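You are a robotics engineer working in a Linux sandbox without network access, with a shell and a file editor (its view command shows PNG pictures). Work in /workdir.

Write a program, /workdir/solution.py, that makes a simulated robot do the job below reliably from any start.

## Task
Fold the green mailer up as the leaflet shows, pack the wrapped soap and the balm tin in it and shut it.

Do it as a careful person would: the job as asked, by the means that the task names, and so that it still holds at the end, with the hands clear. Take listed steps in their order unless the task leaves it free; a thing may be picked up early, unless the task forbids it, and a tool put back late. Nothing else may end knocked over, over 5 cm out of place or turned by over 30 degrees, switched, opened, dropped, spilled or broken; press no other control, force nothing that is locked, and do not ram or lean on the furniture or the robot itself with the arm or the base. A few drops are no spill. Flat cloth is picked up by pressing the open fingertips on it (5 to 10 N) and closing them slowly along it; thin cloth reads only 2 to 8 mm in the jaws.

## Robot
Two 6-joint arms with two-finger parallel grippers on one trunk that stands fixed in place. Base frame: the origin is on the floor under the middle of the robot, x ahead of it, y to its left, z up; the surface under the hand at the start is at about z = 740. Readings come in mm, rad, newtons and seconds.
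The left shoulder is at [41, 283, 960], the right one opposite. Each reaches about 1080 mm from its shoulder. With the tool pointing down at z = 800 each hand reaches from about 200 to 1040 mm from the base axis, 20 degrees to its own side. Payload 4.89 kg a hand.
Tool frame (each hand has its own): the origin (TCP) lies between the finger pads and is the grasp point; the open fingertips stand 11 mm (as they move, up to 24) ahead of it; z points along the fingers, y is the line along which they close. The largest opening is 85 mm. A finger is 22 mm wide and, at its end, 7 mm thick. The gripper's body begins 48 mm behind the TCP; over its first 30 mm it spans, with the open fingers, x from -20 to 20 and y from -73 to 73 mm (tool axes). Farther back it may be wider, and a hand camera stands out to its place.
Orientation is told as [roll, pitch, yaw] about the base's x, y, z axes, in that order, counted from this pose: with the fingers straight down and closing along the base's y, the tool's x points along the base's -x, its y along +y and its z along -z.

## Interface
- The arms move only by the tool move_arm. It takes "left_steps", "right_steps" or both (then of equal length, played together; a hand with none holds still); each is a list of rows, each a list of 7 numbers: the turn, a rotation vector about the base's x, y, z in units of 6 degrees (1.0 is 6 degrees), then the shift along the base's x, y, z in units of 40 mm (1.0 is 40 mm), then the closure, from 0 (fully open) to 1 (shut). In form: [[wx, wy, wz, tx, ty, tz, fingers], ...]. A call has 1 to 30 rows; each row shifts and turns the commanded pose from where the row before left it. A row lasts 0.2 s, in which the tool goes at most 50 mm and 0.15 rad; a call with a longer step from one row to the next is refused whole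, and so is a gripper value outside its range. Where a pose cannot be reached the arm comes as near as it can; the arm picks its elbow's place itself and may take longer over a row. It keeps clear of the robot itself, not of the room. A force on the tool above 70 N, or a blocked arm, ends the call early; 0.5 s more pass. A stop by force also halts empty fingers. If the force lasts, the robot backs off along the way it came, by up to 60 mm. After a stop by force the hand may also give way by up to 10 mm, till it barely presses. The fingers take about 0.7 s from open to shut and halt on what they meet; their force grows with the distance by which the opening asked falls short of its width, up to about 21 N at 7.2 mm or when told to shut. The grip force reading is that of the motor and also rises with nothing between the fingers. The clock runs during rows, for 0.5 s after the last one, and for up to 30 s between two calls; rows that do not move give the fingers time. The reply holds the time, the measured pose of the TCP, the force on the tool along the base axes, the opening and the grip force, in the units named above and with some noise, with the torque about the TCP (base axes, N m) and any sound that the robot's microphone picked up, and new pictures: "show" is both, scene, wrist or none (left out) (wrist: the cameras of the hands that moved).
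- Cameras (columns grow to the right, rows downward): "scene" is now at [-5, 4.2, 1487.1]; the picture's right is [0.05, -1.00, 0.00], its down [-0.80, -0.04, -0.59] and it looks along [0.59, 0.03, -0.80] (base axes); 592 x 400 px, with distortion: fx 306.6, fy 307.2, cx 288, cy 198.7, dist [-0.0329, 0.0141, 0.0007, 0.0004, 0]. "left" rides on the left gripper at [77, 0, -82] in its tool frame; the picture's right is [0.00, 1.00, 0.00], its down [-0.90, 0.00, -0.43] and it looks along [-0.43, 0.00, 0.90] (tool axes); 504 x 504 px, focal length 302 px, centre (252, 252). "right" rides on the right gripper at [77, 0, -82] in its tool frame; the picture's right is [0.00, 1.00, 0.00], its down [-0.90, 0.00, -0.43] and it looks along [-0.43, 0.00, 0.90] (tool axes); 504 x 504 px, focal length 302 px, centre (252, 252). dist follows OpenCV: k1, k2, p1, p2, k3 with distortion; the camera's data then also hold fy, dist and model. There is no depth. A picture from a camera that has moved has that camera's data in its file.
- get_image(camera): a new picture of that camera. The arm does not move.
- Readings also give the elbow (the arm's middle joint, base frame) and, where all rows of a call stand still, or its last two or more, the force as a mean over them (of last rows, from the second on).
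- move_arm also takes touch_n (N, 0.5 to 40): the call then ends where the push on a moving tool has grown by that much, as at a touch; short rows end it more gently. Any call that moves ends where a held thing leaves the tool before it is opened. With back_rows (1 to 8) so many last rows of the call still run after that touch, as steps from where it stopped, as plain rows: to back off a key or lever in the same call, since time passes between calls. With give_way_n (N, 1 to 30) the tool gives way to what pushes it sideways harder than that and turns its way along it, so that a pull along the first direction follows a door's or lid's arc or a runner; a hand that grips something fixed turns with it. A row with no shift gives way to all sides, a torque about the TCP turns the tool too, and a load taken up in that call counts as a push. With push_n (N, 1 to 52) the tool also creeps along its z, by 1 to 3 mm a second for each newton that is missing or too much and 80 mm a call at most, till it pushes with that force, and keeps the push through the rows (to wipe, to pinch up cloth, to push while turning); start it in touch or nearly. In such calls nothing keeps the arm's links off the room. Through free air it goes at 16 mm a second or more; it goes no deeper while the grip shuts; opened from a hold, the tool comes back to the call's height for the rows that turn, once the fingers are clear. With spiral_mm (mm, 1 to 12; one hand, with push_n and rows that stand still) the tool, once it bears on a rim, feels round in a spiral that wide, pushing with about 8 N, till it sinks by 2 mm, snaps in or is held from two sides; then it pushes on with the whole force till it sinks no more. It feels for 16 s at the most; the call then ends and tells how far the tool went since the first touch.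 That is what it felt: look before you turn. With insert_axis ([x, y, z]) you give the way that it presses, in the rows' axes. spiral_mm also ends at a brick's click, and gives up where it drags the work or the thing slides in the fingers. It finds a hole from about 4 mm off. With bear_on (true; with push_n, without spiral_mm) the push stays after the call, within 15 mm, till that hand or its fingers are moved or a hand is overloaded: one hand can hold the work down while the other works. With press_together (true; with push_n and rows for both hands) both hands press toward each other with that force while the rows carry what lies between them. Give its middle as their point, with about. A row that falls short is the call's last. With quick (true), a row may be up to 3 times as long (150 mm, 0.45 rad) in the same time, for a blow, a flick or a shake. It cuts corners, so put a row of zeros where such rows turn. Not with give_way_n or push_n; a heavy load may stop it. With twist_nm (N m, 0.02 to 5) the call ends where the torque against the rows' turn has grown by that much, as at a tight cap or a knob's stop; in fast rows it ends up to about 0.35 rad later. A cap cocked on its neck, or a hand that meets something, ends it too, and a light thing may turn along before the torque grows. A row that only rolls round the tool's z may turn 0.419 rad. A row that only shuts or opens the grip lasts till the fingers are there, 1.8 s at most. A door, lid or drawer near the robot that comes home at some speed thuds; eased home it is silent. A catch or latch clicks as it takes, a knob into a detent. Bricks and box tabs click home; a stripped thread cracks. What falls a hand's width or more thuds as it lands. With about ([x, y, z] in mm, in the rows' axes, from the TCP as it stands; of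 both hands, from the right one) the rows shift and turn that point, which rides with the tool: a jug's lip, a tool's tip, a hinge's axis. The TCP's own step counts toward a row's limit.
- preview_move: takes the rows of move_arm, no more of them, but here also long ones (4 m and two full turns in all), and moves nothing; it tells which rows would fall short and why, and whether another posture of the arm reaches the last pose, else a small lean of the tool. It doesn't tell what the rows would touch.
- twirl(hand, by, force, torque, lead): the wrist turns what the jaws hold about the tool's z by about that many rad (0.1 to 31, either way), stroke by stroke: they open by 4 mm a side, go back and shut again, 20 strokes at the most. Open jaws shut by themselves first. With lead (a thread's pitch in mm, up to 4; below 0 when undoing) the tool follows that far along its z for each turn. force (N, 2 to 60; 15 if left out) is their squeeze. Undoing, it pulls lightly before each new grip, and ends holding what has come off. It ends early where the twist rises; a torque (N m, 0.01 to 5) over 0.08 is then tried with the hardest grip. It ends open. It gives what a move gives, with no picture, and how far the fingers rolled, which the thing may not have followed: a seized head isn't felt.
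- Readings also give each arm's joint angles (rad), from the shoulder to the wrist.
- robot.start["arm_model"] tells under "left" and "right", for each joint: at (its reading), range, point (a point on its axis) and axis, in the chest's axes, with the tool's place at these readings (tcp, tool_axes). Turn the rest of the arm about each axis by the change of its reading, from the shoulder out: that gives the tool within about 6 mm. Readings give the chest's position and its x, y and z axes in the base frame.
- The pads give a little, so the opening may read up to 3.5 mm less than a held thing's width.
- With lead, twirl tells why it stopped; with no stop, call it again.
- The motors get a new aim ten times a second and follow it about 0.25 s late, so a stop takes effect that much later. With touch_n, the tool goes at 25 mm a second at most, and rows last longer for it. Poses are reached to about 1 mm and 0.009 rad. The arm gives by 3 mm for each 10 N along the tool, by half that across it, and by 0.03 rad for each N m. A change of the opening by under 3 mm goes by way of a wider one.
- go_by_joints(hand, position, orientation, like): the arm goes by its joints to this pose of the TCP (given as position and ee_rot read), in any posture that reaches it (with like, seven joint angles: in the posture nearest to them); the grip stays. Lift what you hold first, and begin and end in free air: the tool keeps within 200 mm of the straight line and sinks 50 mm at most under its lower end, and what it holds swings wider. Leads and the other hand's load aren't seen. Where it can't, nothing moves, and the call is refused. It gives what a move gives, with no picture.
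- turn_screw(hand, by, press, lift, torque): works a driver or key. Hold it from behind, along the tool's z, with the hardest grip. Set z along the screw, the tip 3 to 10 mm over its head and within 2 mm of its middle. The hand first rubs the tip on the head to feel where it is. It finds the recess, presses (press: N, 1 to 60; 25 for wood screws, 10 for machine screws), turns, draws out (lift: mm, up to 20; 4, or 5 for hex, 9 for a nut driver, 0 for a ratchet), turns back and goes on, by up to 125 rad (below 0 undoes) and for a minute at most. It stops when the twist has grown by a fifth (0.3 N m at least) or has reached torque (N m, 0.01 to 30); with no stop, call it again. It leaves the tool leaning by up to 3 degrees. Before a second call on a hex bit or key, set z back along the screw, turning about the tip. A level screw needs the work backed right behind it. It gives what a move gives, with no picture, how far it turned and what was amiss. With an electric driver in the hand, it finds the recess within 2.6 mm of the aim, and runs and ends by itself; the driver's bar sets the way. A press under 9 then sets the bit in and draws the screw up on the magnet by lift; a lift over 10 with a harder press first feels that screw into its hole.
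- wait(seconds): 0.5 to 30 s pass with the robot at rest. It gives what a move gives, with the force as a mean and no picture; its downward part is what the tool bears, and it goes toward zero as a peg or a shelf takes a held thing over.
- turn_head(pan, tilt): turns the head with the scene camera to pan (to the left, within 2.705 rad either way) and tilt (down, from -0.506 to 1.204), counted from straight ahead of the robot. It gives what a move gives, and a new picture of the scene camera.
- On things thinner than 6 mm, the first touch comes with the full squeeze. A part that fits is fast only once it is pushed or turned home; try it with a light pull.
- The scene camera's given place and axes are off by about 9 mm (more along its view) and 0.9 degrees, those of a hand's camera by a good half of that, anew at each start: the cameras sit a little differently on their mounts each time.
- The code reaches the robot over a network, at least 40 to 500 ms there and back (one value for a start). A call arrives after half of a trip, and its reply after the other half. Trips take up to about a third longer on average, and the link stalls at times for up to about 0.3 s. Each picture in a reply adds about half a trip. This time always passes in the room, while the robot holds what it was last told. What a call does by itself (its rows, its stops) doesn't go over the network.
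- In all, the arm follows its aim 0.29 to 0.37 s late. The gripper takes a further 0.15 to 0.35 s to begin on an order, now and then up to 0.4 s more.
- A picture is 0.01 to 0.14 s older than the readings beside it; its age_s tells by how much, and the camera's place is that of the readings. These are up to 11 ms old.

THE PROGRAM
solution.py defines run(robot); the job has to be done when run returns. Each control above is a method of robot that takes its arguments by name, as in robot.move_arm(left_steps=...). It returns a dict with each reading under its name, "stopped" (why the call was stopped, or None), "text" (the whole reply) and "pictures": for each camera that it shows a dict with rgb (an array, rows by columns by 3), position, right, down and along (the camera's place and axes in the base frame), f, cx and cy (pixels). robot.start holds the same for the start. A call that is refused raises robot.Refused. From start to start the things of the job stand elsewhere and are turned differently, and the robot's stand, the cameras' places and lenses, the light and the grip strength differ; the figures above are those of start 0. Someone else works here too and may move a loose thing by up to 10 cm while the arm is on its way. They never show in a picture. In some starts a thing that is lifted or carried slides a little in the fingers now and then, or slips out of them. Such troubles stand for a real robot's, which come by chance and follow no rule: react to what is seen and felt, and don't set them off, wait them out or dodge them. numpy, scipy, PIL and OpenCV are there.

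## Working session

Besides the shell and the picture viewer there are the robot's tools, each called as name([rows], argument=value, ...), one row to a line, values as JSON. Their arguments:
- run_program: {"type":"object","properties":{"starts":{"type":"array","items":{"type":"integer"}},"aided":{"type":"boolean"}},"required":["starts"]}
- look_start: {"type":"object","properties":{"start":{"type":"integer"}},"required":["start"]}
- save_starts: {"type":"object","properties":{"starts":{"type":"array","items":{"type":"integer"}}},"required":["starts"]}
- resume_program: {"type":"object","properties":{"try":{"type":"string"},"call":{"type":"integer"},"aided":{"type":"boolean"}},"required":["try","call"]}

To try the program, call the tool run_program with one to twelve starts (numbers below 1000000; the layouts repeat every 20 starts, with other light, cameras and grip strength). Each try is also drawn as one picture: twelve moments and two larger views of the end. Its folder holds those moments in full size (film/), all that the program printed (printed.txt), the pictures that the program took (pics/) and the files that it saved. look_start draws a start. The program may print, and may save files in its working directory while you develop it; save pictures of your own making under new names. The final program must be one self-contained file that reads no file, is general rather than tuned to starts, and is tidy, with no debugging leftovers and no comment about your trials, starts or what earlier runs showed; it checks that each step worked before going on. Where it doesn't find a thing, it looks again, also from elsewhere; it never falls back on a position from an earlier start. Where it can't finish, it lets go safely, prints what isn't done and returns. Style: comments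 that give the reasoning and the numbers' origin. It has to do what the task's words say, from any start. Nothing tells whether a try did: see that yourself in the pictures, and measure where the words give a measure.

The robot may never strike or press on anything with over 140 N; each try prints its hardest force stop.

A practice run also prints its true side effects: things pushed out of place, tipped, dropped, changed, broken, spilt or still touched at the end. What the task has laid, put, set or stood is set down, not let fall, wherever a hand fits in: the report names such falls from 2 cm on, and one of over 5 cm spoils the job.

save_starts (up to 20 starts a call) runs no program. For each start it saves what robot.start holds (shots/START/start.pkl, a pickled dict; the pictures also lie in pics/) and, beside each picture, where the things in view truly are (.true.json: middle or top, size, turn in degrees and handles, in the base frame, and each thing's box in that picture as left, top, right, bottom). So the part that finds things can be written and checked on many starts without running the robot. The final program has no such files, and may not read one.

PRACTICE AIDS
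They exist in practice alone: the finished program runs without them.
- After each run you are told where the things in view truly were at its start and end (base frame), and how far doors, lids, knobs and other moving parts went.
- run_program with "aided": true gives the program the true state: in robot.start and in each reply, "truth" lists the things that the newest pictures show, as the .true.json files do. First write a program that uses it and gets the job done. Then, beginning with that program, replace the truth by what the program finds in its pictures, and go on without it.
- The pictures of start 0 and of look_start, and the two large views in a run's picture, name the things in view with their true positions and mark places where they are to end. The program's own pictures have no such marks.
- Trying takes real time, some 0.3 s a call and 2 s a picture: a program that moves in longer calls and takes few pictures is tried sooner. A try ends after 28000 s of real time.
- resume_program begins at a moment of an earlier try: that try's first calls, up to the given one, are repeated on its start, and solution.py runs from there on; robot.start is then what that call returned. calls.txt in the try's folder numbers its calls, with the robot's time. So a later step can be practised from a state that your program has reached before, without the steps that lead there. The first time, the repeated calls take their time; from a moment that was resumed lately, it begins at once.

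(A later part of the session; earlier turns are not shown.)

View /workdir/runs/032_start1000/film.png

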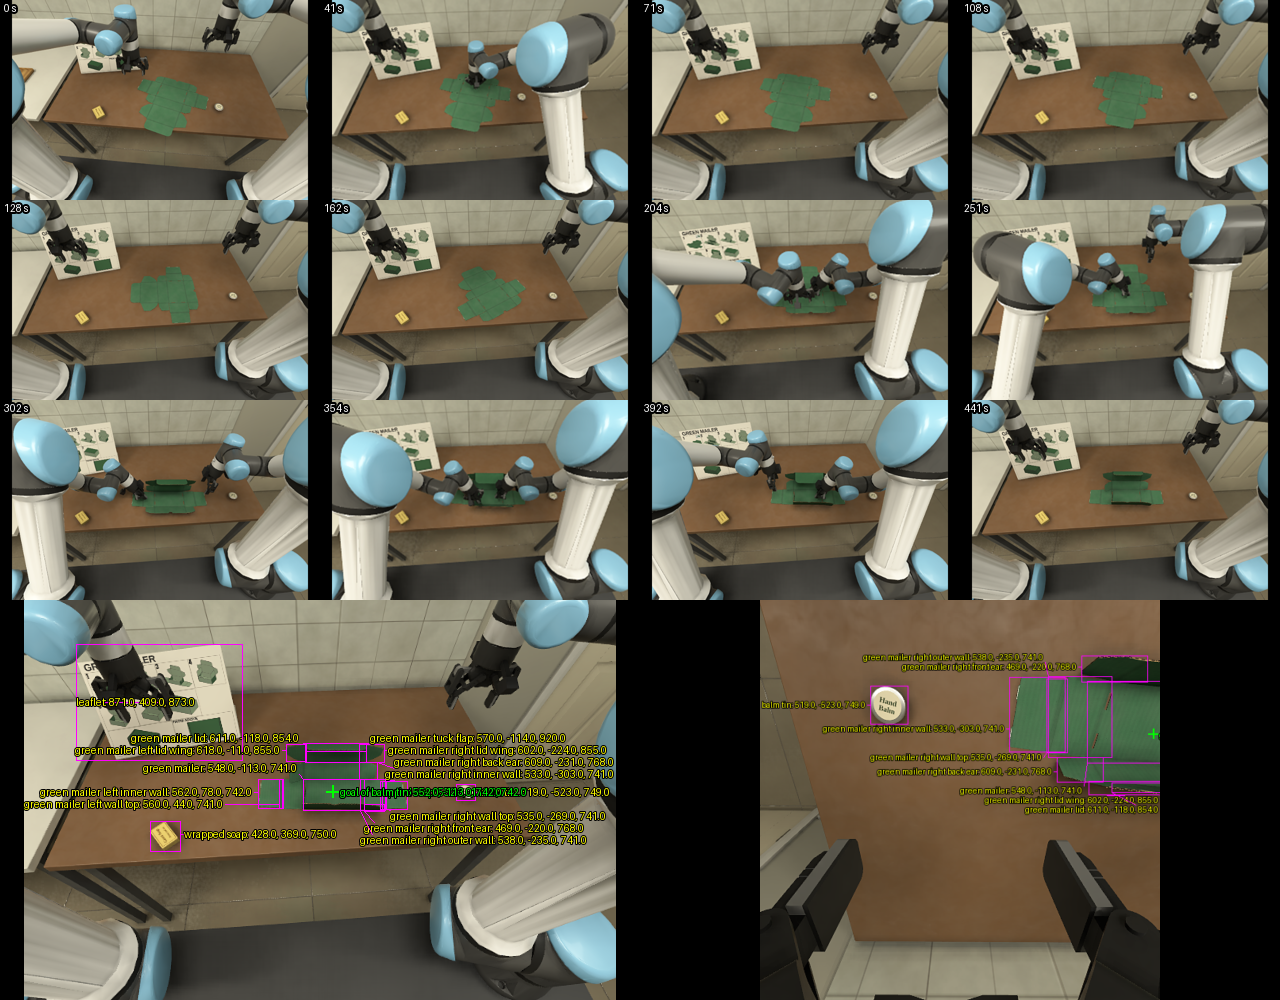

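```bash
cd /workdir; ls runs/032_start1000 runs/032_start1000/film; ls runs/032_start1000/pics/*.png | xargs -n1 basename | tr '\n' ' '; head -c 1500 runs/032_start1000/calls.txt; echo; tail -n 12 runs/032_start1004/calls.txt | cut -c1-300
```

```text
runs/032_start1000:
calls.txt
film
film.png
pics
printed.txt
solution.py

runs/032_start1000/film:
00_0s.png
01_41s.png
02_71s.png
03_108s.png
04_128s.png
05_162s.png
06_204s.png
07_251s.png
08_302s.png
09_354s.png
10_392s.png
11_441s.png
000_left.png 000_right.png 000_scene.png 002_scene.png 003_scene.png 005_left.png 008_left.png 010_left.png 014_right.png 017_right.png 019_right.png 026_scene.png 027_scene.png 029_right.png 041_scene.png 042_scene.png 050_scene.png 051_scene.png 059_scene.png 060_scene.png 068_scene.png 069_scene.png 076_scene.png 077_scene.png 084_scene.png 085_scene.png 092_scene.png 093_scene.png 095_left.png 096_scene.png 101_left.png 102_scene.png 109_left.png 110_scene.png 113_right.png 114_scene.png 119_right.png 120_scene.png 127_right.png 128_scene.png 135_right.png 136_scene.png 141_right.png 142_scene.png 158_right.png 159_scene.png 165_right.png 166_scene.png 172_left.png 173_scene.png 182_left.png 183_scene.png 192_left.png 193_scene.png 202_left.png 203_scene.png 1 2.5 s move_arm
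2 3.9 s turn_head
3 4.3 s get_image
4 8.4 s move_arm
5 8.7 s get_image
6 14.8 s move_arm
7 15.1 s get_image
8 19.0 s move_arm
9 19.3 s get_image
10 23.1 s move_arm
11 26.9 s move_arm
12 27.2 s get_image
13 33.2 s move_arm
14 33.5 s get_image
15 37.5 s move_arm
16 37.8 s get_image
17 40.8 s move_arm
18 42.7 s move_arm
19 44.1 s move_arm
20 50.2 s move_arm
21 51.5 s turn_head
22 51.9 s get_image
23 55.4 s move_arm
24 55.8 s get_image
25 57.8 s move_arm
26 60.1 s move_arm
27 61.9 s move_arm
28 64.7 s move_arm
29 66.8 s move_arm
30 68.5 s move_arm
31 71.4 s move_arm
32 73.0 s move_arm
33 74.3 s turn_head
34 74.8 s get_image
35 80.2 s move_arm
36 82.0 s move_arm
37 84.7 s move_arm
38 86.1 s move_arm
39 90.9 s move_arm
40 92.2 s turn_head
41 92.7 s get_image
42 98.3 s move_arm
43 100.1 s move_arm
44 101.9 s move_arm
45 103.3 s move_arm
46 108.5 s move_arm
47 109.8 s turn_head
48 110.3 s get_image
49 114.8 s move_arm
50 116.6 s move_arm
51 121.0 s move_arm
52 122.4 s move_arm
53 126.6 s move_arm
54 127.9 s turn_head
55 128.5 s get_image
56 133.1 s move_arm
57 134.9 s move_arm
58 139.4 s move_arm
59 140.8 s move_arm
60 145.2 s move_arm
61 146.5 s turn_head
62 147.0 s get_image
63 151.0 s move_arm
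64 152.9 s move_arm
65 154.7 s move_arm
66 156.1 s move_arm
67 159.9 s move_arm
68 161.1 s turn_head
69 161.6 s get_image
70 166.1 s move_arm
71 167.9 s move_arm
72 170.7 s move_arm
73 172.2 s move_arm
74 176.4 s move_arm
75 177.7 s turn_head
76 178.1 s get_image
77 182.2 s 
310 693.1 s move_arm
311 693.4 s get_image
312 693.9 s get_image
313 698.7 s move_arm
314 700.0 s move_arm
315 701.5 s move_arm
316 704.0 s move_arm
317 706.1 s move_arm
318 710.9 s move_arm
319 712.5 s move_arm
320 714.7 s move_arm
321 717.8 s move_arm
```

```bash
cd /workdir && cat > dev/mont.py <<'EOF'
import sys,cv2,numpy as np
d=sys.argv[1]; ims=[]
for n in sys.argv[2:]:
    im=cv2.imread(f'/workdir/runs/{d}/pics/{n}.png')
    im=im[::-1,::-1] if 'scene' not in n else im[40:290,170:420]
    im=cv2.resize(np.uint8(255*(im/255.)**0.7),(400,400)); cv2.putText(im,n,(5,18),0,0.6,(255,255,255),2); ims.append(im)
while len(ims)%3: ims.append(ims[0]*0)
cv2.imwrite('/tmp/m.png',np.vstack([np.hstack(ims[i:i+3]) for i in range(0,len(ims),3)]))
EOF
python3 dev/mont.py 032_start1000 141_right 158_right 159_scene 165_right 172_left 182_left; ls runs/032_start1004/pics/*.png | tail -6 | xargs -n1 basename
```

```text
325_right.png
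326_scene.png
334_left.png
335_scene.png
341_left.png
342_scene.png
```

View /tmp/m.png

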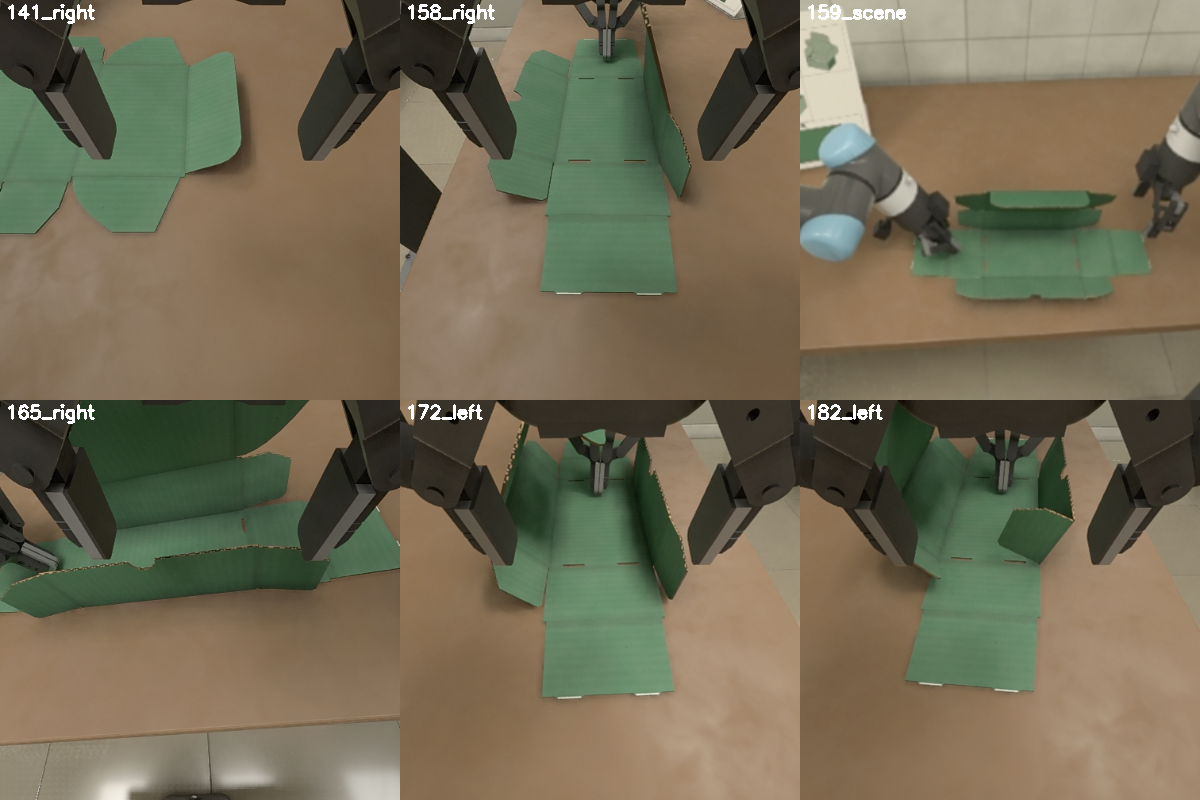

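```bash
cd /workdir && for d in runs/029_start*; do echo "== $d"; awk '/fold_front/{f=1} f&&/hold_floor|press|leave_floor/{print} /right_long_walls/{exit}' $d/log.txt | cut -c1-110 | sed 's/ t[0-9]* / /' | tr '\n' '|' ; echo; grep crease_back $d/log.txt | tail -1; done; sed -n 128,150p runs/032_start1000/calls.txt | tr '\n' '|'; cat dev/state.py; wc -l dev/local.py; sed -n 1,30p dev/local.py | cut -c1-200
```

```text
== runs/029_start20
#137 hold_floor: Lf[-2,-1,23] |#138 press: Lf[-1,-2,24] |#139 press: Lf[-1,-1,24] Rf[0,-4,22] |#153 leave_floor:  |#154 hold_floor:  |#155 press:  |#156 press: Lf[0,-4,21] |
#127 t252 crease_back: Lf[-2,-3,24] B=89 lbe=-16 rbe=-16
== runs/029_start21
#123 hold_floor: Lf[0,0,23] |#124 press: Lf[0,0,21] |#125 press: Lf[1,2,22] Rf[-2,-7,28] |#139 leave_floor:  |#140 hold_floor:  |#141 press:  |#142 press: Lf[-3,-3,22] box[2,-1,0,0,0] |
#113 t241 crease_back: Lf[0,-3,23] B=89 lbe=-18 rbe=-18
== runs/029_start27
#116 hold_floor: Lf[-1,-1,25] |#117 press: Lf[0,-2,26] |#118 press: Lf[-1,0,23] Rf[-1,-7,31] |#132 leave_floor:  box[1,2,0,0,0] |#133 hold_floor:  box[1,2,0,0,0] |#134 press:  box[1,2,0,0,0] |#135 press: Lf[-2,-2,20] box[1,2,0,0,0] |
#106 t200 crease_back: Lf[-1,-4,25] box[3,-1,0,0,0] B=88 lbe=-15 rbe=-15
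== runs/029_start29

== runs/029_start30
#109 hold_floor: Lf[1,-1,24] |#110 press: Lf[0,-1,24] |#111 press: Lf[0,0,23] Rf[0,-6,27] |#125 leave_floor:  |#126 hold_floor:  |#127 press:  |#128 press: Lf[-6,-5,24] |
#99 t190 crease_back: Lf[0,-4,25] B=89 lbe=-17 rbe=-17
== runs/029_start31
#116 hold_floor: Lf[0,-2,27] |#117 press: Lf[0,-2,25] B=89|#118 press: Lf[1,-2,24] Rf[0,-6,27] |#132 leave_floor:  |#133 hold_floor:  |#134 press:  |#135 press: Lf[-2,-5,20] |
#106 t222 crease_back: Lf[0,-3,26] B=91 lbe=-18 rbe=-18
== runs/029_start33
#123 hold_floor: Lf[-1,0,28] |#124 press: Lf[0,-2,27] |#125 press: Lf[1,1,24] Rf[-1,-5,25] |#139 leave_floor:  box[2,0,0,0,0] |#140 hold_floor:  box[2,0,0,0,0] |#141 press:  box[2,0,0,0,0] |#142 press: Lf[-7,-4,24] box[2,0,0,0,0] |
#113 t215 crease_back: Lf[-2,-4,28] B=89 lbe=-18 rbe=-18
== runs/029_start34
#130 hold_floor: Lf[0,-1,22] |#131 press: Lf[0,0,22] |#132 press: Lf[0,1,21] Rf[0,-4,27] |#146 leave_floor:  box[2,0,0,1,0] |#147 hold_floor:  box[2,0,0,1,0] |#148 press:  box[2,0,0,1,0] |#149 press: Lf[-3,-5,24] box[2,0,0,1,0] |
#120 t233 crease_back: Lf[0,-4,23] B=89 lbe=-17 rbe=-17
== runs/029_start35
#123 hold_floor: Lf[-1,-1,24] |#124 press: Lf[-1,-2,25] |#125 press: Lf[0,0,23] Rf[1,-9,29] |#139 leave_floor:  |#140 hold_floor:  |#141 press:  |#142 press: Lf[1,-4,19] |
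#113 t231 crease_back: Lf[0,-3,25] B=87 lbe=-13 rbe=-13
== runs/029_start36
#130 hold_floor: Lf[0,-1,23] |#131 press: Lf[2,-1,22] |#132 press: Lf[1,0,21] Rf[5,-6,29] |#146 leave_floor:  |#147 hold_floor:  |#148 press:  |#149 press: Lf[-4,-2,20] |
#120 t243 crease_back: Lf[-1,-4,23] B=90 lbe=-18 rbe=-18
== runs/029_start37
#123 hold_floor: Lf[-1,-1,26] |#124 press: Lf[0,-1,25] |#125 press: Lf[-1,0,25] Rf[-1,-6,32] |#139 leave_floor:  |#140 hold_floor:  |#141 press:  |#142 press: Lf[-3,-5,22] |
#113 t215 crease_back: Lf[0,-4,26] B=89 lbe=-18 rbe=-18
== runs/029_start66
#140 hold_floor: Lf[0,-2,27] |#141 press: Lf[-1,-2,28] |#142 press: Lf[0,-1,27] Rf[1,-5,29] |#156 leave_floor:  |#157 hold_floor:  |#158 press:  |#159 press: Lf[0,-5,20] |
#130 t256 crease_back: Lf[-1,-5,28] box[2,-1,0,0,0] B=89 lbe=-18 rbe=-18
128 279.2 s move_arm|129 280.7 s move_arm|130 282.7 s move_arm|131 284.3 s move_arm|132 289.6 s move_arm|133 295.1 s move_arm|134 298.7 s move_arm|135 301.0 s move_arm|136 301.3 s get_image|137 301.8 s get_image|138 306.9 s move_arm|139 313.9 s move_arm|140 317.2 s move_arm|141 319.2 s move_arm|142 319.5 s get_image|143 320.1 s get_image|144 324.1 s move_arm|145 325.7 s move_arm|146 327.3 s move_arm|147 329.0 s move_arm|148 330.8 s move_arm|149 331.2 s get_image|150 331.6 s get_image|import pickle,sys
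D=pickle.load(open(f'/workdir/runs/{sys.argv[1]}/dump.pkl','rb')); n=int(sys.argv[2]); print(dict(D['states'][n],n=n))
15 dev/local.py
"""usage: local.py from_state to_state step step ...   (steps are python expressions on job; from '-' or '-(args of Mock)')"""
import sys,pickle,os,time,glob
os.chdir('/workdir/dev'); sys.path.insert(0,'.')
import mock
src=''.join(open(f).read() for f in sorted(glob.glob('src/[a-d]_*.py'))+['dbg.py']).replace("open('log.txt','w')","__import__('sys').stdout")
open('/tmp/all.py','w').write(src); exec(compile(src,'/tmp/all.py','exec'))
a,b=sys.argv[1:3]; t0=time.time()
if a[0]=='-': job=make(mock.Mock(*eval(a[1:] or '()'),render=True))
else: job=pickle.load(open(f'/tmp/st_{a}.pkl','rb')); DBG=job.robot; job.places={(SOAP if 'soap' in t.name else TIN):p for t,p in job.places.items()}
M=job.robot.r; M.film=[]
try:
    for e in sys.argv[3:]: exec(e)
finally:
    if M.film: M.film=M.film[-16:]; M.save('/tmp/a.png')
M.film=[]; DBG.fits=[]; pickle.dump(job,open(f'/tmp/st_{b}.pkl','wb')); print('real %.0f s'%(time.time()-t0))
```

```bash
cd /workdir && python3 dev/mont.py 032_start1004 325_right 334_left 341_left; for d in runs/029_start*; do awk '/fold_wing/{f=1} f&&/ press:/{print}' $d/log.txt | tail -1; done
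```

```text
#325 t654 press: Lf[0,1,12] Rf[-1,3,2] 
#300 t654 press: Lf[0,0,10] Rf[0,-2,9] 
#303 t597 press: Lf[-1,0,10] Rf[1,-2,14] box[-1,2,0,1,0] 
#287 t584 press: Lf[-1,-1,10] Rf[-1,3,7] 
#295 t652 press: Lf[0,1,10] Rf[0,-5,17] 
#301 t594 press: Lf[1,1,11] Rf[0,-1,8] 
#309 t620 press: Lf[0,-4,13] Rf[1,2,4] 
#298 t629 press: Lf[-1,-1,8] Rf[1,-1,15] 
#308 t641 press: Lf[-1,-1,11] Rf[1,1,14] 
#300 t592 press: Lf[0,-1,13] Rf[0,-4,18] 
#315 t653 press: Lf[0,-4,12] Rf[1,1,9] 
```

View /tmp/m.png

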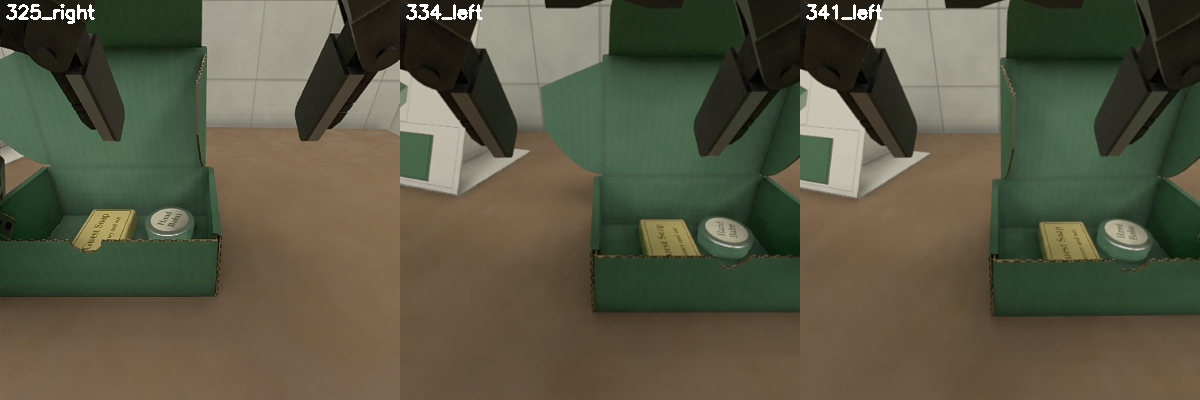

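```bash
cd /workdir && cat dev/mock.py | cut -c1-220; cat dev/dry.py | cut -c1-200
```

```text
"""My own rough stand-in for the robot, built from measurements: for clearances and code errors only."""
import numpy as np, mujoco, cv2, time
from scipy.spatial.transform import Rotation as Rot
from scipy.spatial import ConvexHull
R0=np.diag([-1.,1,-1]); T=1.5
def mir(P,s,t=1): return [(x*s,y*t) for x,y in P]
def rect(a,b,c,d): return [(a,c),(b,c),(b,d),(a,d)]
EAR=[(88.9,58.3),(136,58.3),(140,62.3),(140,104),(115,117.8),(88.9,118.5)]
WING=[(83,122),(92,123),(103,128),(120,142),(139,168),(139,205),(83,225)]
PAN={'F':('base',(0,-56),(-1,0,0),rect(-88.4,88.4,-119,-56.5),177),'B':('base',(0,56),(1,0,0),rect(-88.4,88.4,56.5,119.7),177),
     'L':('B',(0,120.2),(1,0,0),rect(-82.5,82.5,120.7,229.5),165),
     'T':('L',(0,229.5),(1,0,0),[(-78,230),(78,230),(78,270),(72,283),(59,288.5),(-59,288.5),(-72,283),(-78,270)],156)}
NAMES={'F':'front wall','B':'back wall','L':'lid','T':'tuck flap'}
for n,s,nn in (('l',-1,'left'),('r',1,'right')):
    ax=(0,-s,0)
    PAN[n+'fe']=('F',(88.4*s,-88),ax,mir(EAR,s,-1),60); PAN[n+'be']=('B',(88.4*s,88),ax,mir(EAR,s),60)
    PAN[n+'o']=('base',(90.7*s,0),ax,mir(rect(91.2,154.7,-57,57),s),112)
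    PAN[n+'t']=(n+'o',(154.7*s,0),ax,mir(rect(154.9,159.5,-54.2,54.2),s),108)
    PAN[n+'i']=(n+'t',(159.7*s,0),ax,mir([(159.9,-54.2),(221.7,-51),(221.7,51),(159.9,54.2)],s),108)
    PAN[n+'w']=('L',(82.5*s,174),ax,mir(WING,s),103)
    for k,v in dict(fe='front ear',be='back ear',o='outer wall',t='wall top',i='inner wall',w='lid wing').items(): NAMES[n+k]=nn+' '+v
def f(v,k=1e-3): return ' '.join('%g'%(x*k) for x in np.ravel(v))
def xml(m,soap,tin,edge):
    assets=''
    def body(n):
        nonlocal assets
        par,piv,ax,poly,L=PAN[n]; pp=(0,0) if par=='base' else PAN[par][1]
        V=[(x-piv[0],y-piv[1],z) for x,y in poly for z in (-T/2,T/2)]
        assets+=f'<mesh name="{n}" vertex="{f(V)}"/>'
        return f'<body name="{n}" pos="{f((piv[0]-pp[0],piv[1]-pp[1],0))}"><joint name="{n}" axis="{f(ax,1)}" stiffness="{L*3.6e-4}" damping="{L*1.5e-5}" armature="3e-5" frictionloss="{L*1.5e-5}" range="-90 178"/><geom n
    card=f'<body name="base" pos="{f((m[0],m[1],740+T/2))}" euler="0 0 {m[2]}"><joint name="base" type="free" armature="1e-4"/><geom name="base" class="card" type="box" size="{f((90.7,56,T/2))}"/>'+''.join(body(c) for c 
    hands=act=eq=''
    for h in 'lr':
        fing=''
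            n=f'{h}{i}'
            fing+=f'''<body gravcomp="1" pos="{f((0,12.7*s,-83))}"><joint name="{n}" axis="{-s} 0 0" armature="0.003" damping="0.3"/><geom name="{h}_knuckle{i}" class="hand" type="box" size="{f((19.5,5,27))}" pos="{f((0,
             <body gravcomp="1" pos="{f((0,0,57.15))}"><joint name="{n}b" axis="{s} 0 0" armature="0.003"/>
              <geom name="{h}_pad{i}" class="hand" type="box" size="{f((11,3.5,20))}" pos="{f((0,-3.33*s,30.15))}" friction="0.9" priority="2" condim="4"/>
              <geom name="{h}_fol{i}" class="hand" type="box" size="{f((8,3.3,20))}" pos="{f((0,3.5*s,23))}"/>
              <geom name="{h}_fol2{i}" class="hand" type="box" size="{f((14,12,6))}" pos="{f((0,8*s,0))}"/></body></body>
             <body gravcomp="1" pos="{f((0,0,0))}"><joint name="{n}c" type="slide" axis="0 {s} 0" armature="1"/><geom name="{h}_link{i}" class="hand" type="capsule" size="0.009" fromto="{f((0,22*s,-30,0,34*s,-44))}"/></b
             <geom name="{h}_link2{i}" class="hand" type="capsule" size="0.011" fromto="{f((0,42*s,-55,0,57*s,-73))}"/>'''
            eq+=f'<joint joint1="{n}b" joint2="{n}" solref="0.004 1" solimp="0.99 0.999 0.001"/><joint joint1="{n}c" joint2="{n}" polycoef="0.0055 0.054 0 0 0"/>'
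        eq+=f'<joint joint1="{h}0" joint2="{h}1" solref="0.02 1"/>'
        act+=f'<position name="{h}" joint="{h}0" kp="35" kv="1.5" forcerange="-2.4 2.4"/>'
        hands+=f'''<body name="{h}" gravcomp="1" pos="0.5 {0.3 if h=='l' else -0.3} 1.0" quat="0 0 1 0"><joint name="{h}" type="free"/><inertial pos="0 0 0" mass="12" diaginertia=".15 .15 .15"/>
          <geom name="{h}_palm" class="hand" type="box" size="{f((20,38,25))}" pos="{f((0,0,-78))}"/>
          <geom name="{h}_body" class="hand" type="cylinder" size="{f((39,90))}" pos="{f((0,0,-190))}"/>
          <geom name="{h}_box" class="hand" type="box" size="{f((13,18,26))}" pos="{f((-46,0,-110))}"/>
          <geom name="{h}_cam" class="hand" type="box" size="{f((13,15,16))}" pos="{f((85,0,-100))}" euler="0 -25 0"/>{fing}</body>'''
    return f'''<mujoco><option timestep="0.001" integrator="implicitfast" cone="elliptic" impratio="10"><flag multiccd="enable"/></option>
    <default><geom solref="0.003 1" solimp="0.98 0.999 0.0005"/><default class="card"><geom density="300" friction="0.3" contype="1" conaffinity="1" rgba=".26 .40 .27 1"/></default>
    <default class="hand"><geom friction="0.5" contype="0" conaffinity="1" density="800" rgba=".13 .12 .1 1"/></default></default><asset>{assets}</asset>
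    <worldbody><geom name="table" type="box" size=".36 .68 .02" pos="{f((edge+360,0,720))}" friction="0.3" rgba=".43 .31 .21 1"/>{card}{hands}
    <body name="soap" pos="{f((soap[0],soap[1],750))}" euler="0 0 {soap[2]}"><freejoint/><geom name="soap" type="box" size=".0375 .024 .01" mass=".08" friction=".4" rgba=".77 .65 .35 1"/></body>
    <body name="tin" pos="{f((tin[0],tin[1],749))}"><freejoint/><geom name="tin" type="cylinder" size=".026 .009" mass=".04" friction=".4" rgba=".7 .64 .52 1"/></body>
    </worldbody><equality>{eq}</equality><actuator>{act}</actuator></mujoco>'''
def arm_points(h,p,R):
    s=1 if h=='left' else -1; z=R[:,2]; W=p-242*z; d=W[:2]-[60,420*s]
    a=np.arctan2(d[1],d[0])+s*np.arcsin(min(1,134/np.linalg.norm(d))); r=np.array([np.cos(a),np.sin(a),0]); l=np.array([-r[1],r[0],0])
    ax=np.cross(z,l); sing=np.linalg.norm(ax); ax/=sing; w2=W-100*ax; w1=w2+127*s*l; sh=np.array([60,420*s,960.])
    u,v=(w1-sh)@r,(w1-sh)[2]; D=np.hypot(u,v); c=np.clip((425**2+D*D-392**2)/(2*425*D),-1,1); e=np.arctan2(v,u)+np.arccos(c)
    el=sh+425*(np.cos(e)*r+[0,0,np.sin(e)]); q6=np.degrees(np.arctan2(np.cross(-ax,R[:,0])@-z,-ax@R[:,0]))
    return dict(caps=[(W-45*z,p-110*z,42,'tool'),(w2-45*ax,W,42,'w2'),(w1+45*s*l,w2,42,'w1'),(el-7*s*l,w1,40,'fore'),(sh-138*s*l,el-138*s*l,58,'upper')],reach=D,q6=q6,sing=sing)
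def segd(a,b,c,d):
    t=np.linspace(0,1,12)[:,None]; return np.linalg.norm((a+(b-a)*t)[:,None]-(c+(d-c)*t)[None],axis=2).min()
class Refused(Exception): pass
class Mock:
    Refused=Refused
    def __init__(s,m=(522,-26,-90),soap=(431,300,-143),tin=(432,-361),edge=300,render=False):
        s.m=mujoco.MjModel.from_xml_string(xml(m,soap,tin,edge)); s.d=mujoco.MjData(s.m); s.render=render
        s.H={'left':'l','right':'r'}; s.cmd={}; s.g={}; s.film=[]; s.touch={}; s.near={}; s.sound=None; s.locked=set()
        for h,n in s.H.items():
            for i in '01':
                for b in ('','b'): s.d.joint(n+i+b).qpos=0.696
                s.d.joint(n+i+'c').qpos=0.043
            s.g[h]=0
        mujoco.mj_forward(s.m,s.d)
        for h in s.H: s.cmd[h]=s.pose(h)
        s.aim=dict(s.cmd); s.gaim=dict(s.g); s.F={h:np.zeros(3) for h in s.H}
        s.q=np.array([s.m.joint(n).qposadr[0] for n in PAN]); s.rng=np.random.default_rng(0)
        s.jid=np.array([s.m.joint(n).id for n in PAN]); s.top=np.full(len(PAN),0.157); s.My=np.array([PAN[n][4] for n in PAN])*0.07/177
        for n in 'lr':
            a=s.m.joint(n).dofadr[0]; s.m.dof_damping[a:a+3]=350; s.m.dof_damping[a+3:a+6]=4
        s.names=[s.m.geom(i).name for i in range(s.m.ngeom)]; s.shape=[s.hull(i) for i in range(s.m.ngeom)]
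        s.hg={n:[i for i,k in enumerate(s.names) if k.startswith(n+'_')] for n in 'lr'}
        s.step(0.2); s.start=s.reply(None,'both',list(s.H))
    def pose(s,h):
        b=s.d.body(s.H[h]); return b.xpos*1000,b.xmat.reshape(3,3).copy()
    def step(s,dur,goal={}):
        n=max(1,round(dur/0.01)); a=dict(s.aim); Rs={h:Rot.from_rotvec(np.outer(np.arange(1,n+1)/n,Rot.from_matrix(g[1]@a[h][1].T).as_rotvec())).as_matrix()@a[h][1] for h,g in goal.items()}
        for k in range(n):
            for h,nm in s.H.items():
                if h in goal: s.aim[h]=(a[h][0]+(goal[h][0]-a[h][0])*(k+1)/n,Rs[h][k])
                p,R=s.pose(h); F=R@((R.T@(s.aim[h][0]-p))*[2.2,3,3.3]); E=s.aim[h][1]@R.T
                b=s.d.body(nm); b.xfrc_applied[:3]=F; b.xfrc_applied[3:]=16*np.array([E[2,1]-E[1,2],E[0,2]-E[2,0],E[1,0]-E[0,1]])
                s.F[h]=-F+350*s.d.joint(nm).qvel[:3]
                s.gaim[h]+=np.clip(s.g[h]-s.gaim[h],-0.014,0.014)
                s.d.actuator(nm).ctrl=np.arcsin((85*(1-s.gaim[h])-(7.2 if s.gaim[h]>0.995 else 0))/114.3-0.1028)
            th=s.d.qpos[s.q]; r=s.m.qpos_spring[s.q]; over=np.abs(th-r)-0.157; sg=np.sign(th-r)
            r=r+sg*(np.maximum(0,over-0.9*abs(r))*0.3+np.maximum(0,over-0.587*abs(r))*0.63*0.01/1.9); s.m.qpos_spring[s.q]=r
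            s.top=np.maximum(s.top,abs(th)); s.m.jnt_stiffness[s.jid]=s.My*(1+0.05*s.top)/(0.157+0.47*(s.top-0.157))
            for c in 'lr':
                if c not in s.locked and abs(s.ang(c+'t')-90)<25 and abs(s.ang(c+'o')-90)<8 and s.ang(c+'t')+s.ang(c+'i')>177: s.locked.add(c); s.sound='click, click'
                if c in s.locked:
                    for j in 'oti': s.m.joint(c+j).stiffness=1.5; s.m.qpos_spring[s.m.joint(c+j).qposadr]=np.pi/2
            mujoco.mj_step(s.m,s.d,10)
        s.watch()
    def cf(s,h):
        F=np.zeros(3); w=np.zeros(6); G=s.hg[s.H[h]]
        for i,(a,b) in enumerate(s.d.contact.geom):
            if a in G or b in G:
                mujoco.mj_contactForce(s.m,s.d,i,w); F+=(1 if b in G else -1)*(w[:3]@s.d.contact.frame[i].reshape(3,3))
        return F
    def watch(s):
        w=np.zeros(6)
        for i,(a,b) in enumerate(s.d.contact.geom):
            a,b=s.names[a],s.names[b]
            if 'table' in (a,b) and '_' not in a+b: continue
            mujoco.mj_contactForce(s.m,s.d,i,w)
            if w[0]>0.05:
                k='-'.join(sorted((a.rstrip('01'),b.rstrip('01')),key=lambda x:'_' not in x)); s.touch[k]=max(s.touch.get(k,0),w[0])
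        A={h:arm_points(h,*s.pose(h)) for h in s.H}
        def near(k,v): s.near[k]=min(s.near.get(k,1e9),v)
        for h,a in A.items():
            if a['reach']>790: near(h+' reach',817-a['reach'])
            if abs(a['q6'])>160: near(h+' q6',175-abs(a['q6']))
            if a['sing']<0.3: near(h+' sing',a['sing']*57)
            for c in a['caps']:
                if min(c[0][2],c[1][2])-c[2]<760: near(h+c[3]+'-table',min(c[0][2],c[1][2])-c[2]-740)
                g=s.d.body('T'); e=[g.xpos*1000+g.xmat.reshape(3,3)@[x,59,0] for x in (-70,70)]; d=segd(c[0],c[1],*e)-c[2]
                if d<10 and c[3]!='tool': near(h+c[3]+'-flap',d)
        for c in A['left']['caps'][:3]:
            for e in A['right']['caps'][:3]:
                d=segd(c[0],c[1],e[0],e[1])-c[2]-e[2]
                if d<30: near(c[3]+'/'+e[3],d)
        if np.linalg.norm(s.pose('left')[0]-s.pose('right')[0])<260:
            d,a,b=min((mujoco.mj_geomDistance(s.m,s.d,a,b,0.03,None),a,b) for a in s.hg['l'] for b in s.hg['r'])
            if d<0.02: near(s.names[a]+'/'+s.names[b],d*1000)
    def ang(s,n): return float(np.degrees(s.d.joint(n).qpos[0]))
    def hull(s,i):
        t,z=s.m.geom_type[i],s.m.geom_size[i]*1000; a=np.linspace(0,2*np.pi,16,endpoint=False)
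        if t==7: k=s.m.geom_dataid[i]; V=s.m.mesh_vert[s.m.mesh_vertadr[k]:][:s.m.mesh_vertnum[k]]*1000.
        elif t==6: V=np.array([[x,y,w] for x in (-1,1) for y in (-1,1) for w in (-1,1)])*z
        else: V=np.array([[z[0]*np.cos(x),z[0]*np.sin(x),w*(z[1]+(z[0]*.7 if t==3 else 0))] for x in (a if t==5 else a[::2]) for w in (-1,1)])
        V=V.astype(float); faces=[]
        for e in np.unique(np.round(ConvexHull(V).equations,3),axis=0):
            P=V[V@e[:3]>(V@e[:3]).max()-0.3]
            if len(P)<3: continue
            c=P.mean(0); u=P[0]-c; faces.append((P[np.argsort(np.arctan2((P-c)@np.cross(e[:3],u),(P-c)@u))],e[:3]))
        return faces
    def draw(s,pos,axes,fl,w,h,edges=False):
        im=np.full((h,w,3),(100,90,70),np.uint8); Z=np.zeros((h,w),np.float32)
        for i,faces in enumerate(s.shape):
            R=axes@s.d.geom_xmat[i].reshape(3,3); p=axes@(s.d.geom_xpos[i]*1000-pos)
            if s.names[i].endswith('cam') and np.linalg.norm(p)<40: continue
            for P,n in faces:
                P=P@R.T+p; n=R@n; d=P[0]@n
                if d>=0 or P[:,2].max()<10: continue
                if P[:,2].min()<10:
                    Q=[]
                    for a,b in zip(P,np.roll(P,-1,0)):
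                        if a[2]>=10: Q.append(a)
                        if (a[2]>=10)!=(b[2]>=10): Q.append(a+(b-a)*(10-a[2])/(b[2]-a[2]))
                    P=np.array(Q)
                uv=P[:,:2]/P[:,2:]*fl+[w/2-.5,h/2-.5]; x0,y0=np.clip(np.floor(uv.min(0)),0,[w,h]).astype(int); x1,y1=np.clip(np.ceil(uv.max(0))+1,0,[w,h]).astype(int)
                if x1<=x0 or y1<=y0: continue
                X=np.arange(x0,x1,dtype=np.float32)[None]; Y=np.arange(y0,y1,dtype=np.float32)[:,None]; dm=np.full((y1-y0,x1-x0),1e9,np.float32)
                for a,b in zip(uv,np.roll(uv,-1,0)):
                    e=(b-a)/(np.linalg.norm(b-a)+1e-9); dm=np.minimum(dm,(X-a[0])*e[1]-(Y-a[1])*e[0])
                iz=(n[0]*(X+.5-w/2)/fl+n[1]*(Y+.5-h/2)/fl+n[2])/d; k=(dm>=0)&(iz>Z[y0:y1,x0:x1]); Z[y0:y1,x0:x1][k]=iz[k]
                col=s.m.geom_rgba[i,:3]*255*(0.75+0.3*(axes.T@n)@[-.3,.3,.9])*(1.5 if edges else 1); im[y0:y1,x0:x1][k]=np.clip(col,0,255)
                if edges: im[y0:y1,x0:x1][k&(dm<0.7)]=0
        return im
    def snap(s,tag,eye=(-260,-300,260),fl=520):
        c=s.d.body('base').xpos*1000+[0,0,60]; z=-np.array(eye,float); z/=np.linalg.norm(z); x=np.cross(z,[0,0,1]); x/=np.linalg.norm(x)
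        im=s.draw(c+eye,np.array([x,np.cross(z,x),z]),fl,400,330,True); cv2.putText(im,str(tag),(3,14),0,.5,(255,255,0)); s.film.append(im)
    def save(s,path,cols=4):
        F=s.film+[s.film[0]*0]*(-len(s.film)%cols); cv2.imwrite(path,np.vstack([np.hstack(F[i:i+cols]) for i in range(0,len(F),cols)])[:,:,::-1])
    def picture(s,c):
        if c=='scene': pos=np.array([-5,4,1487.]); A=np.array([[0,-1,0],[-.8,0,-.6],[.6,0,-.8]]); fl,w,h=300,592,400
        else:
            p,R=s.pose(c); pos=p+R@[77,0,-82]; A=np.array([[0,1,0],[-.9025,0,-.4307],[-.4307,0,.9025]])@R.T; fl,w,h=301.9,504,504
        return dict(rgb=s.draw(pos+A.T@[2,-3,2],Rot.from_rotvec([.005,-.006,.004]).as_matrix()@A,fl,w,h) if s.render else None,position=pos,right=A[0],down=A[1],along=A[2],f=fl,cx=w/2,cy=h/2,age_s=.05)
    def reply(s,stopped,show,hands):
        r=dict(stopped=stopped,clock=s.d.time,text='heard: '+s.sound if s.sound else '',pictures={})
        if s.sound: r['heard']=s.sound; s.sound=None
        for h,n in s.H.items():
            p,R=s.pose(h); r[h+'_position']=list(p); r[h+'_ee_rot']=list(Rot.from_matrix(R@R0).as_euler('xyz')); r[h+'_ft_force']=r[h+'_mean force']=list(s.cf(h))
            r[h+'_opening']=max(0,sum((np.sin(s.d.joint(n+i).qpos[0])+.1028)*57.15 for i in '01')); r[h+'_moment']=[0,0,0]; r[h+'_finger_force']=0
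        for c in {'both':['scene']+hands,'scene':['scene'],'wrist':hands}.get(show,[]): r['pictures'][c]=s.picture(c)
        def th(b,n):
            b=s.d.body(b); return dict(name=n,centre=list(np.round(b.xpos*1000,1).tolist()),yaw=round(float(np.degrees(np.arctan2(b.xmat[3],b.xmat[0]))),1),tilt=round(float(np.degrees(np.arccos(min(1,b.xmat[8]))))))
        r['truth']=[th('base','green mailer'),th('soap','wrapped soap'),th('tin','balm tin')]+[dict(name='green mailer '+NAMES[n],now=s.ang(n)) for n in PAN]
        return r
    def move_arm(s,left_steps=None,right_steps=None,show=None,touch_n=None,**kw):
        rows={h:np.array(v,float) for h,v in (('left',left_steps),('right',right_steps)) if v is not None}; stopped=None
        for v in rows.values():
            if not 1<=len(v)<=30 or len({len(x) for x in rows.values()})>1 or np.linalg.norm(v[:,:3],axis=1).max()*np.radians(6)>.15 or np.linalg.norm(v[:,3:6],axis=1).max()>1.25 or v[:,6].min()<0 or v[:,6].max()>1: rais
        F0={h:s.cf(h) for h in rows}
        for i in range(len(v)):
            a=dict(s.cmd); n=max(1,int(max(np.linalg.norm(v[i,3:6])*40 for v in rows.values())/0.4)) if touch_n else 1
            for k in range(1,n+1):
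                for h,v in rows.items(): s.cmd[h]=(a[h][0]+v[i,3:6]*40*k/n,Rot.from_rotvec(v[i,:3]*np.radians(6)*k/n).as_matrix()@a[h][1]); s.g[h]=v[i,6]
                s.step(max(0.2/n,0.02),{h:s.cmd[h] for h in rows})
                if any(np.linalg.norm(s.cf(h)-F0[h])>(touch_n or 999) or min(np.linalg.norm(s.F[h]),np.linalg.norm(s.cf(h)))>70 for h in rows):
                    stopped='the force on the tool changed by as much as was asked' if touch_n else 'force'
                    for h in s.H: s.cmd[h]=s.aim[h]=s.pose(h)
                    break
            if stopped: break
        s.step(0.8); return s.reply(stopped,show,list(rows))
    def wait(s,seconds): s.step(seconds+.3); return s.reply(None,None,[])
    def get_image(s,camera): s.step(.3); r=s.reply(None,None,[]); r['pictures'][camera]=s.picture(camera); return r
    def turn_head(s,pan,tilt): return s.get_image('scene')
    def put(s,**a):
        for n,v in a.items():
            s.d.joint(n).qpos=np.radians(v); s.m.qpos_spring[s.m.joint(n).qposadr]=np.radians(v); s.top[list(PAN).index(n)]=max(.157,np.radians(v)*1.7)
"""kinematic dry run: smallest wrist radius u and largest reach for each step, for given box frames"""
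import sys,glob,traceback,os
os.chdir('/workdir/dev'); sys.path.insert(0,'.')
from mock import arm_points
exec(''.join(open(f).read() for f in sorted(glob.glob('src/[a-d]_*.py'))))
def metrics(side,p):
    a=arm_points(HANDS[side],tcp(p),tool_axes(p)); w2=a['caps'][2][1]; w1=a['caps'][3][1]; sh=np.array([60,-420*side,960.])
    return np.linalg.norm((w1-sh)[:2]),a['reach'],min(w1[0],w2[0]),abs(a['q6']),a['sing']
class Dry(Arms):
    def __init__(s): s.aim={h:pose(560,-50-370*h,1040,gap=85) for h in HANDS}; s.clicks=0; s.out={}
    def opening(s,side): return 7 if s.aim[side][6]<1 else s.aim[side][6]+9
    def force(s,side): return np.array([0,0,20.])
    def measured(s,side,gap): return s.aim[side]
    def settle(s): pass
    def play(s,paths,step,rest,**o):
        s.clicks=2; n=[f.name for f in traceback.extract_stack() if hasattr(Job,f.name) and f.name not in('go','look','carry','attempt','press')][-1]
        for h,P in paths.items():
            for p in s.track(s.aim[h],P,40): s.out.setdefault(n+HANDS[h][0].upper(),[]).append([*metrics(h,p),*mirrored(FR.pose_from_base(p),h)])
            s.aim[h]=P[-1]
        return None,None
class J(Job):
    def __init__(s,f): s.arms=Dry(); s.table=740; s.box=Frame(f[0],f[1],740,f[2]); s.folds={}; s.places={}
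    def look(s,side,view,expected=None): s.go(side,[view]); s.folds.update(expected or {})
if __name__=='__main__':
  for f in eval(sys.argv[1]):
    j=J(f); FR=j.box; j.raise_long_walls(); j.turn_in_ears(); j.close_sides()
    for h,t,sp in((RIGHT,TIN,(44,22)),(LEFT,SOAP,(-20,1))):
        j.arms.aim[h]=j.in_base(h,[pose(380,0,7,0,(0,-20))])[0]; j.lay_in(h,t,sp); j.shove(h,t,np.array([20.,22,0]),sp); j.arms.move({h:j.in_base(h,[INSIDE_VIEW,BESIDE_BOX])}) if 0 else None
    j.fold_wings(); j.shut(); print('==',f)
    for k,v in j.arms.out.items():
        v=np.array(v); lo,hi=v.min(0),v.max(0)
        if lo[1]<185 or hi[1]>780 or lo[2]<165 or hi[3]>160 or lo[4]<.3: print(f'{k:22s} u {lo[0]:.0f} D {lo[1]:.0f}..{hi[1]:.0f} x {lo[2]:.0f} q6 {hi[3]:.0f} sing {lo[4]:.2f}',np.round(v[v[:,1].argmi
```

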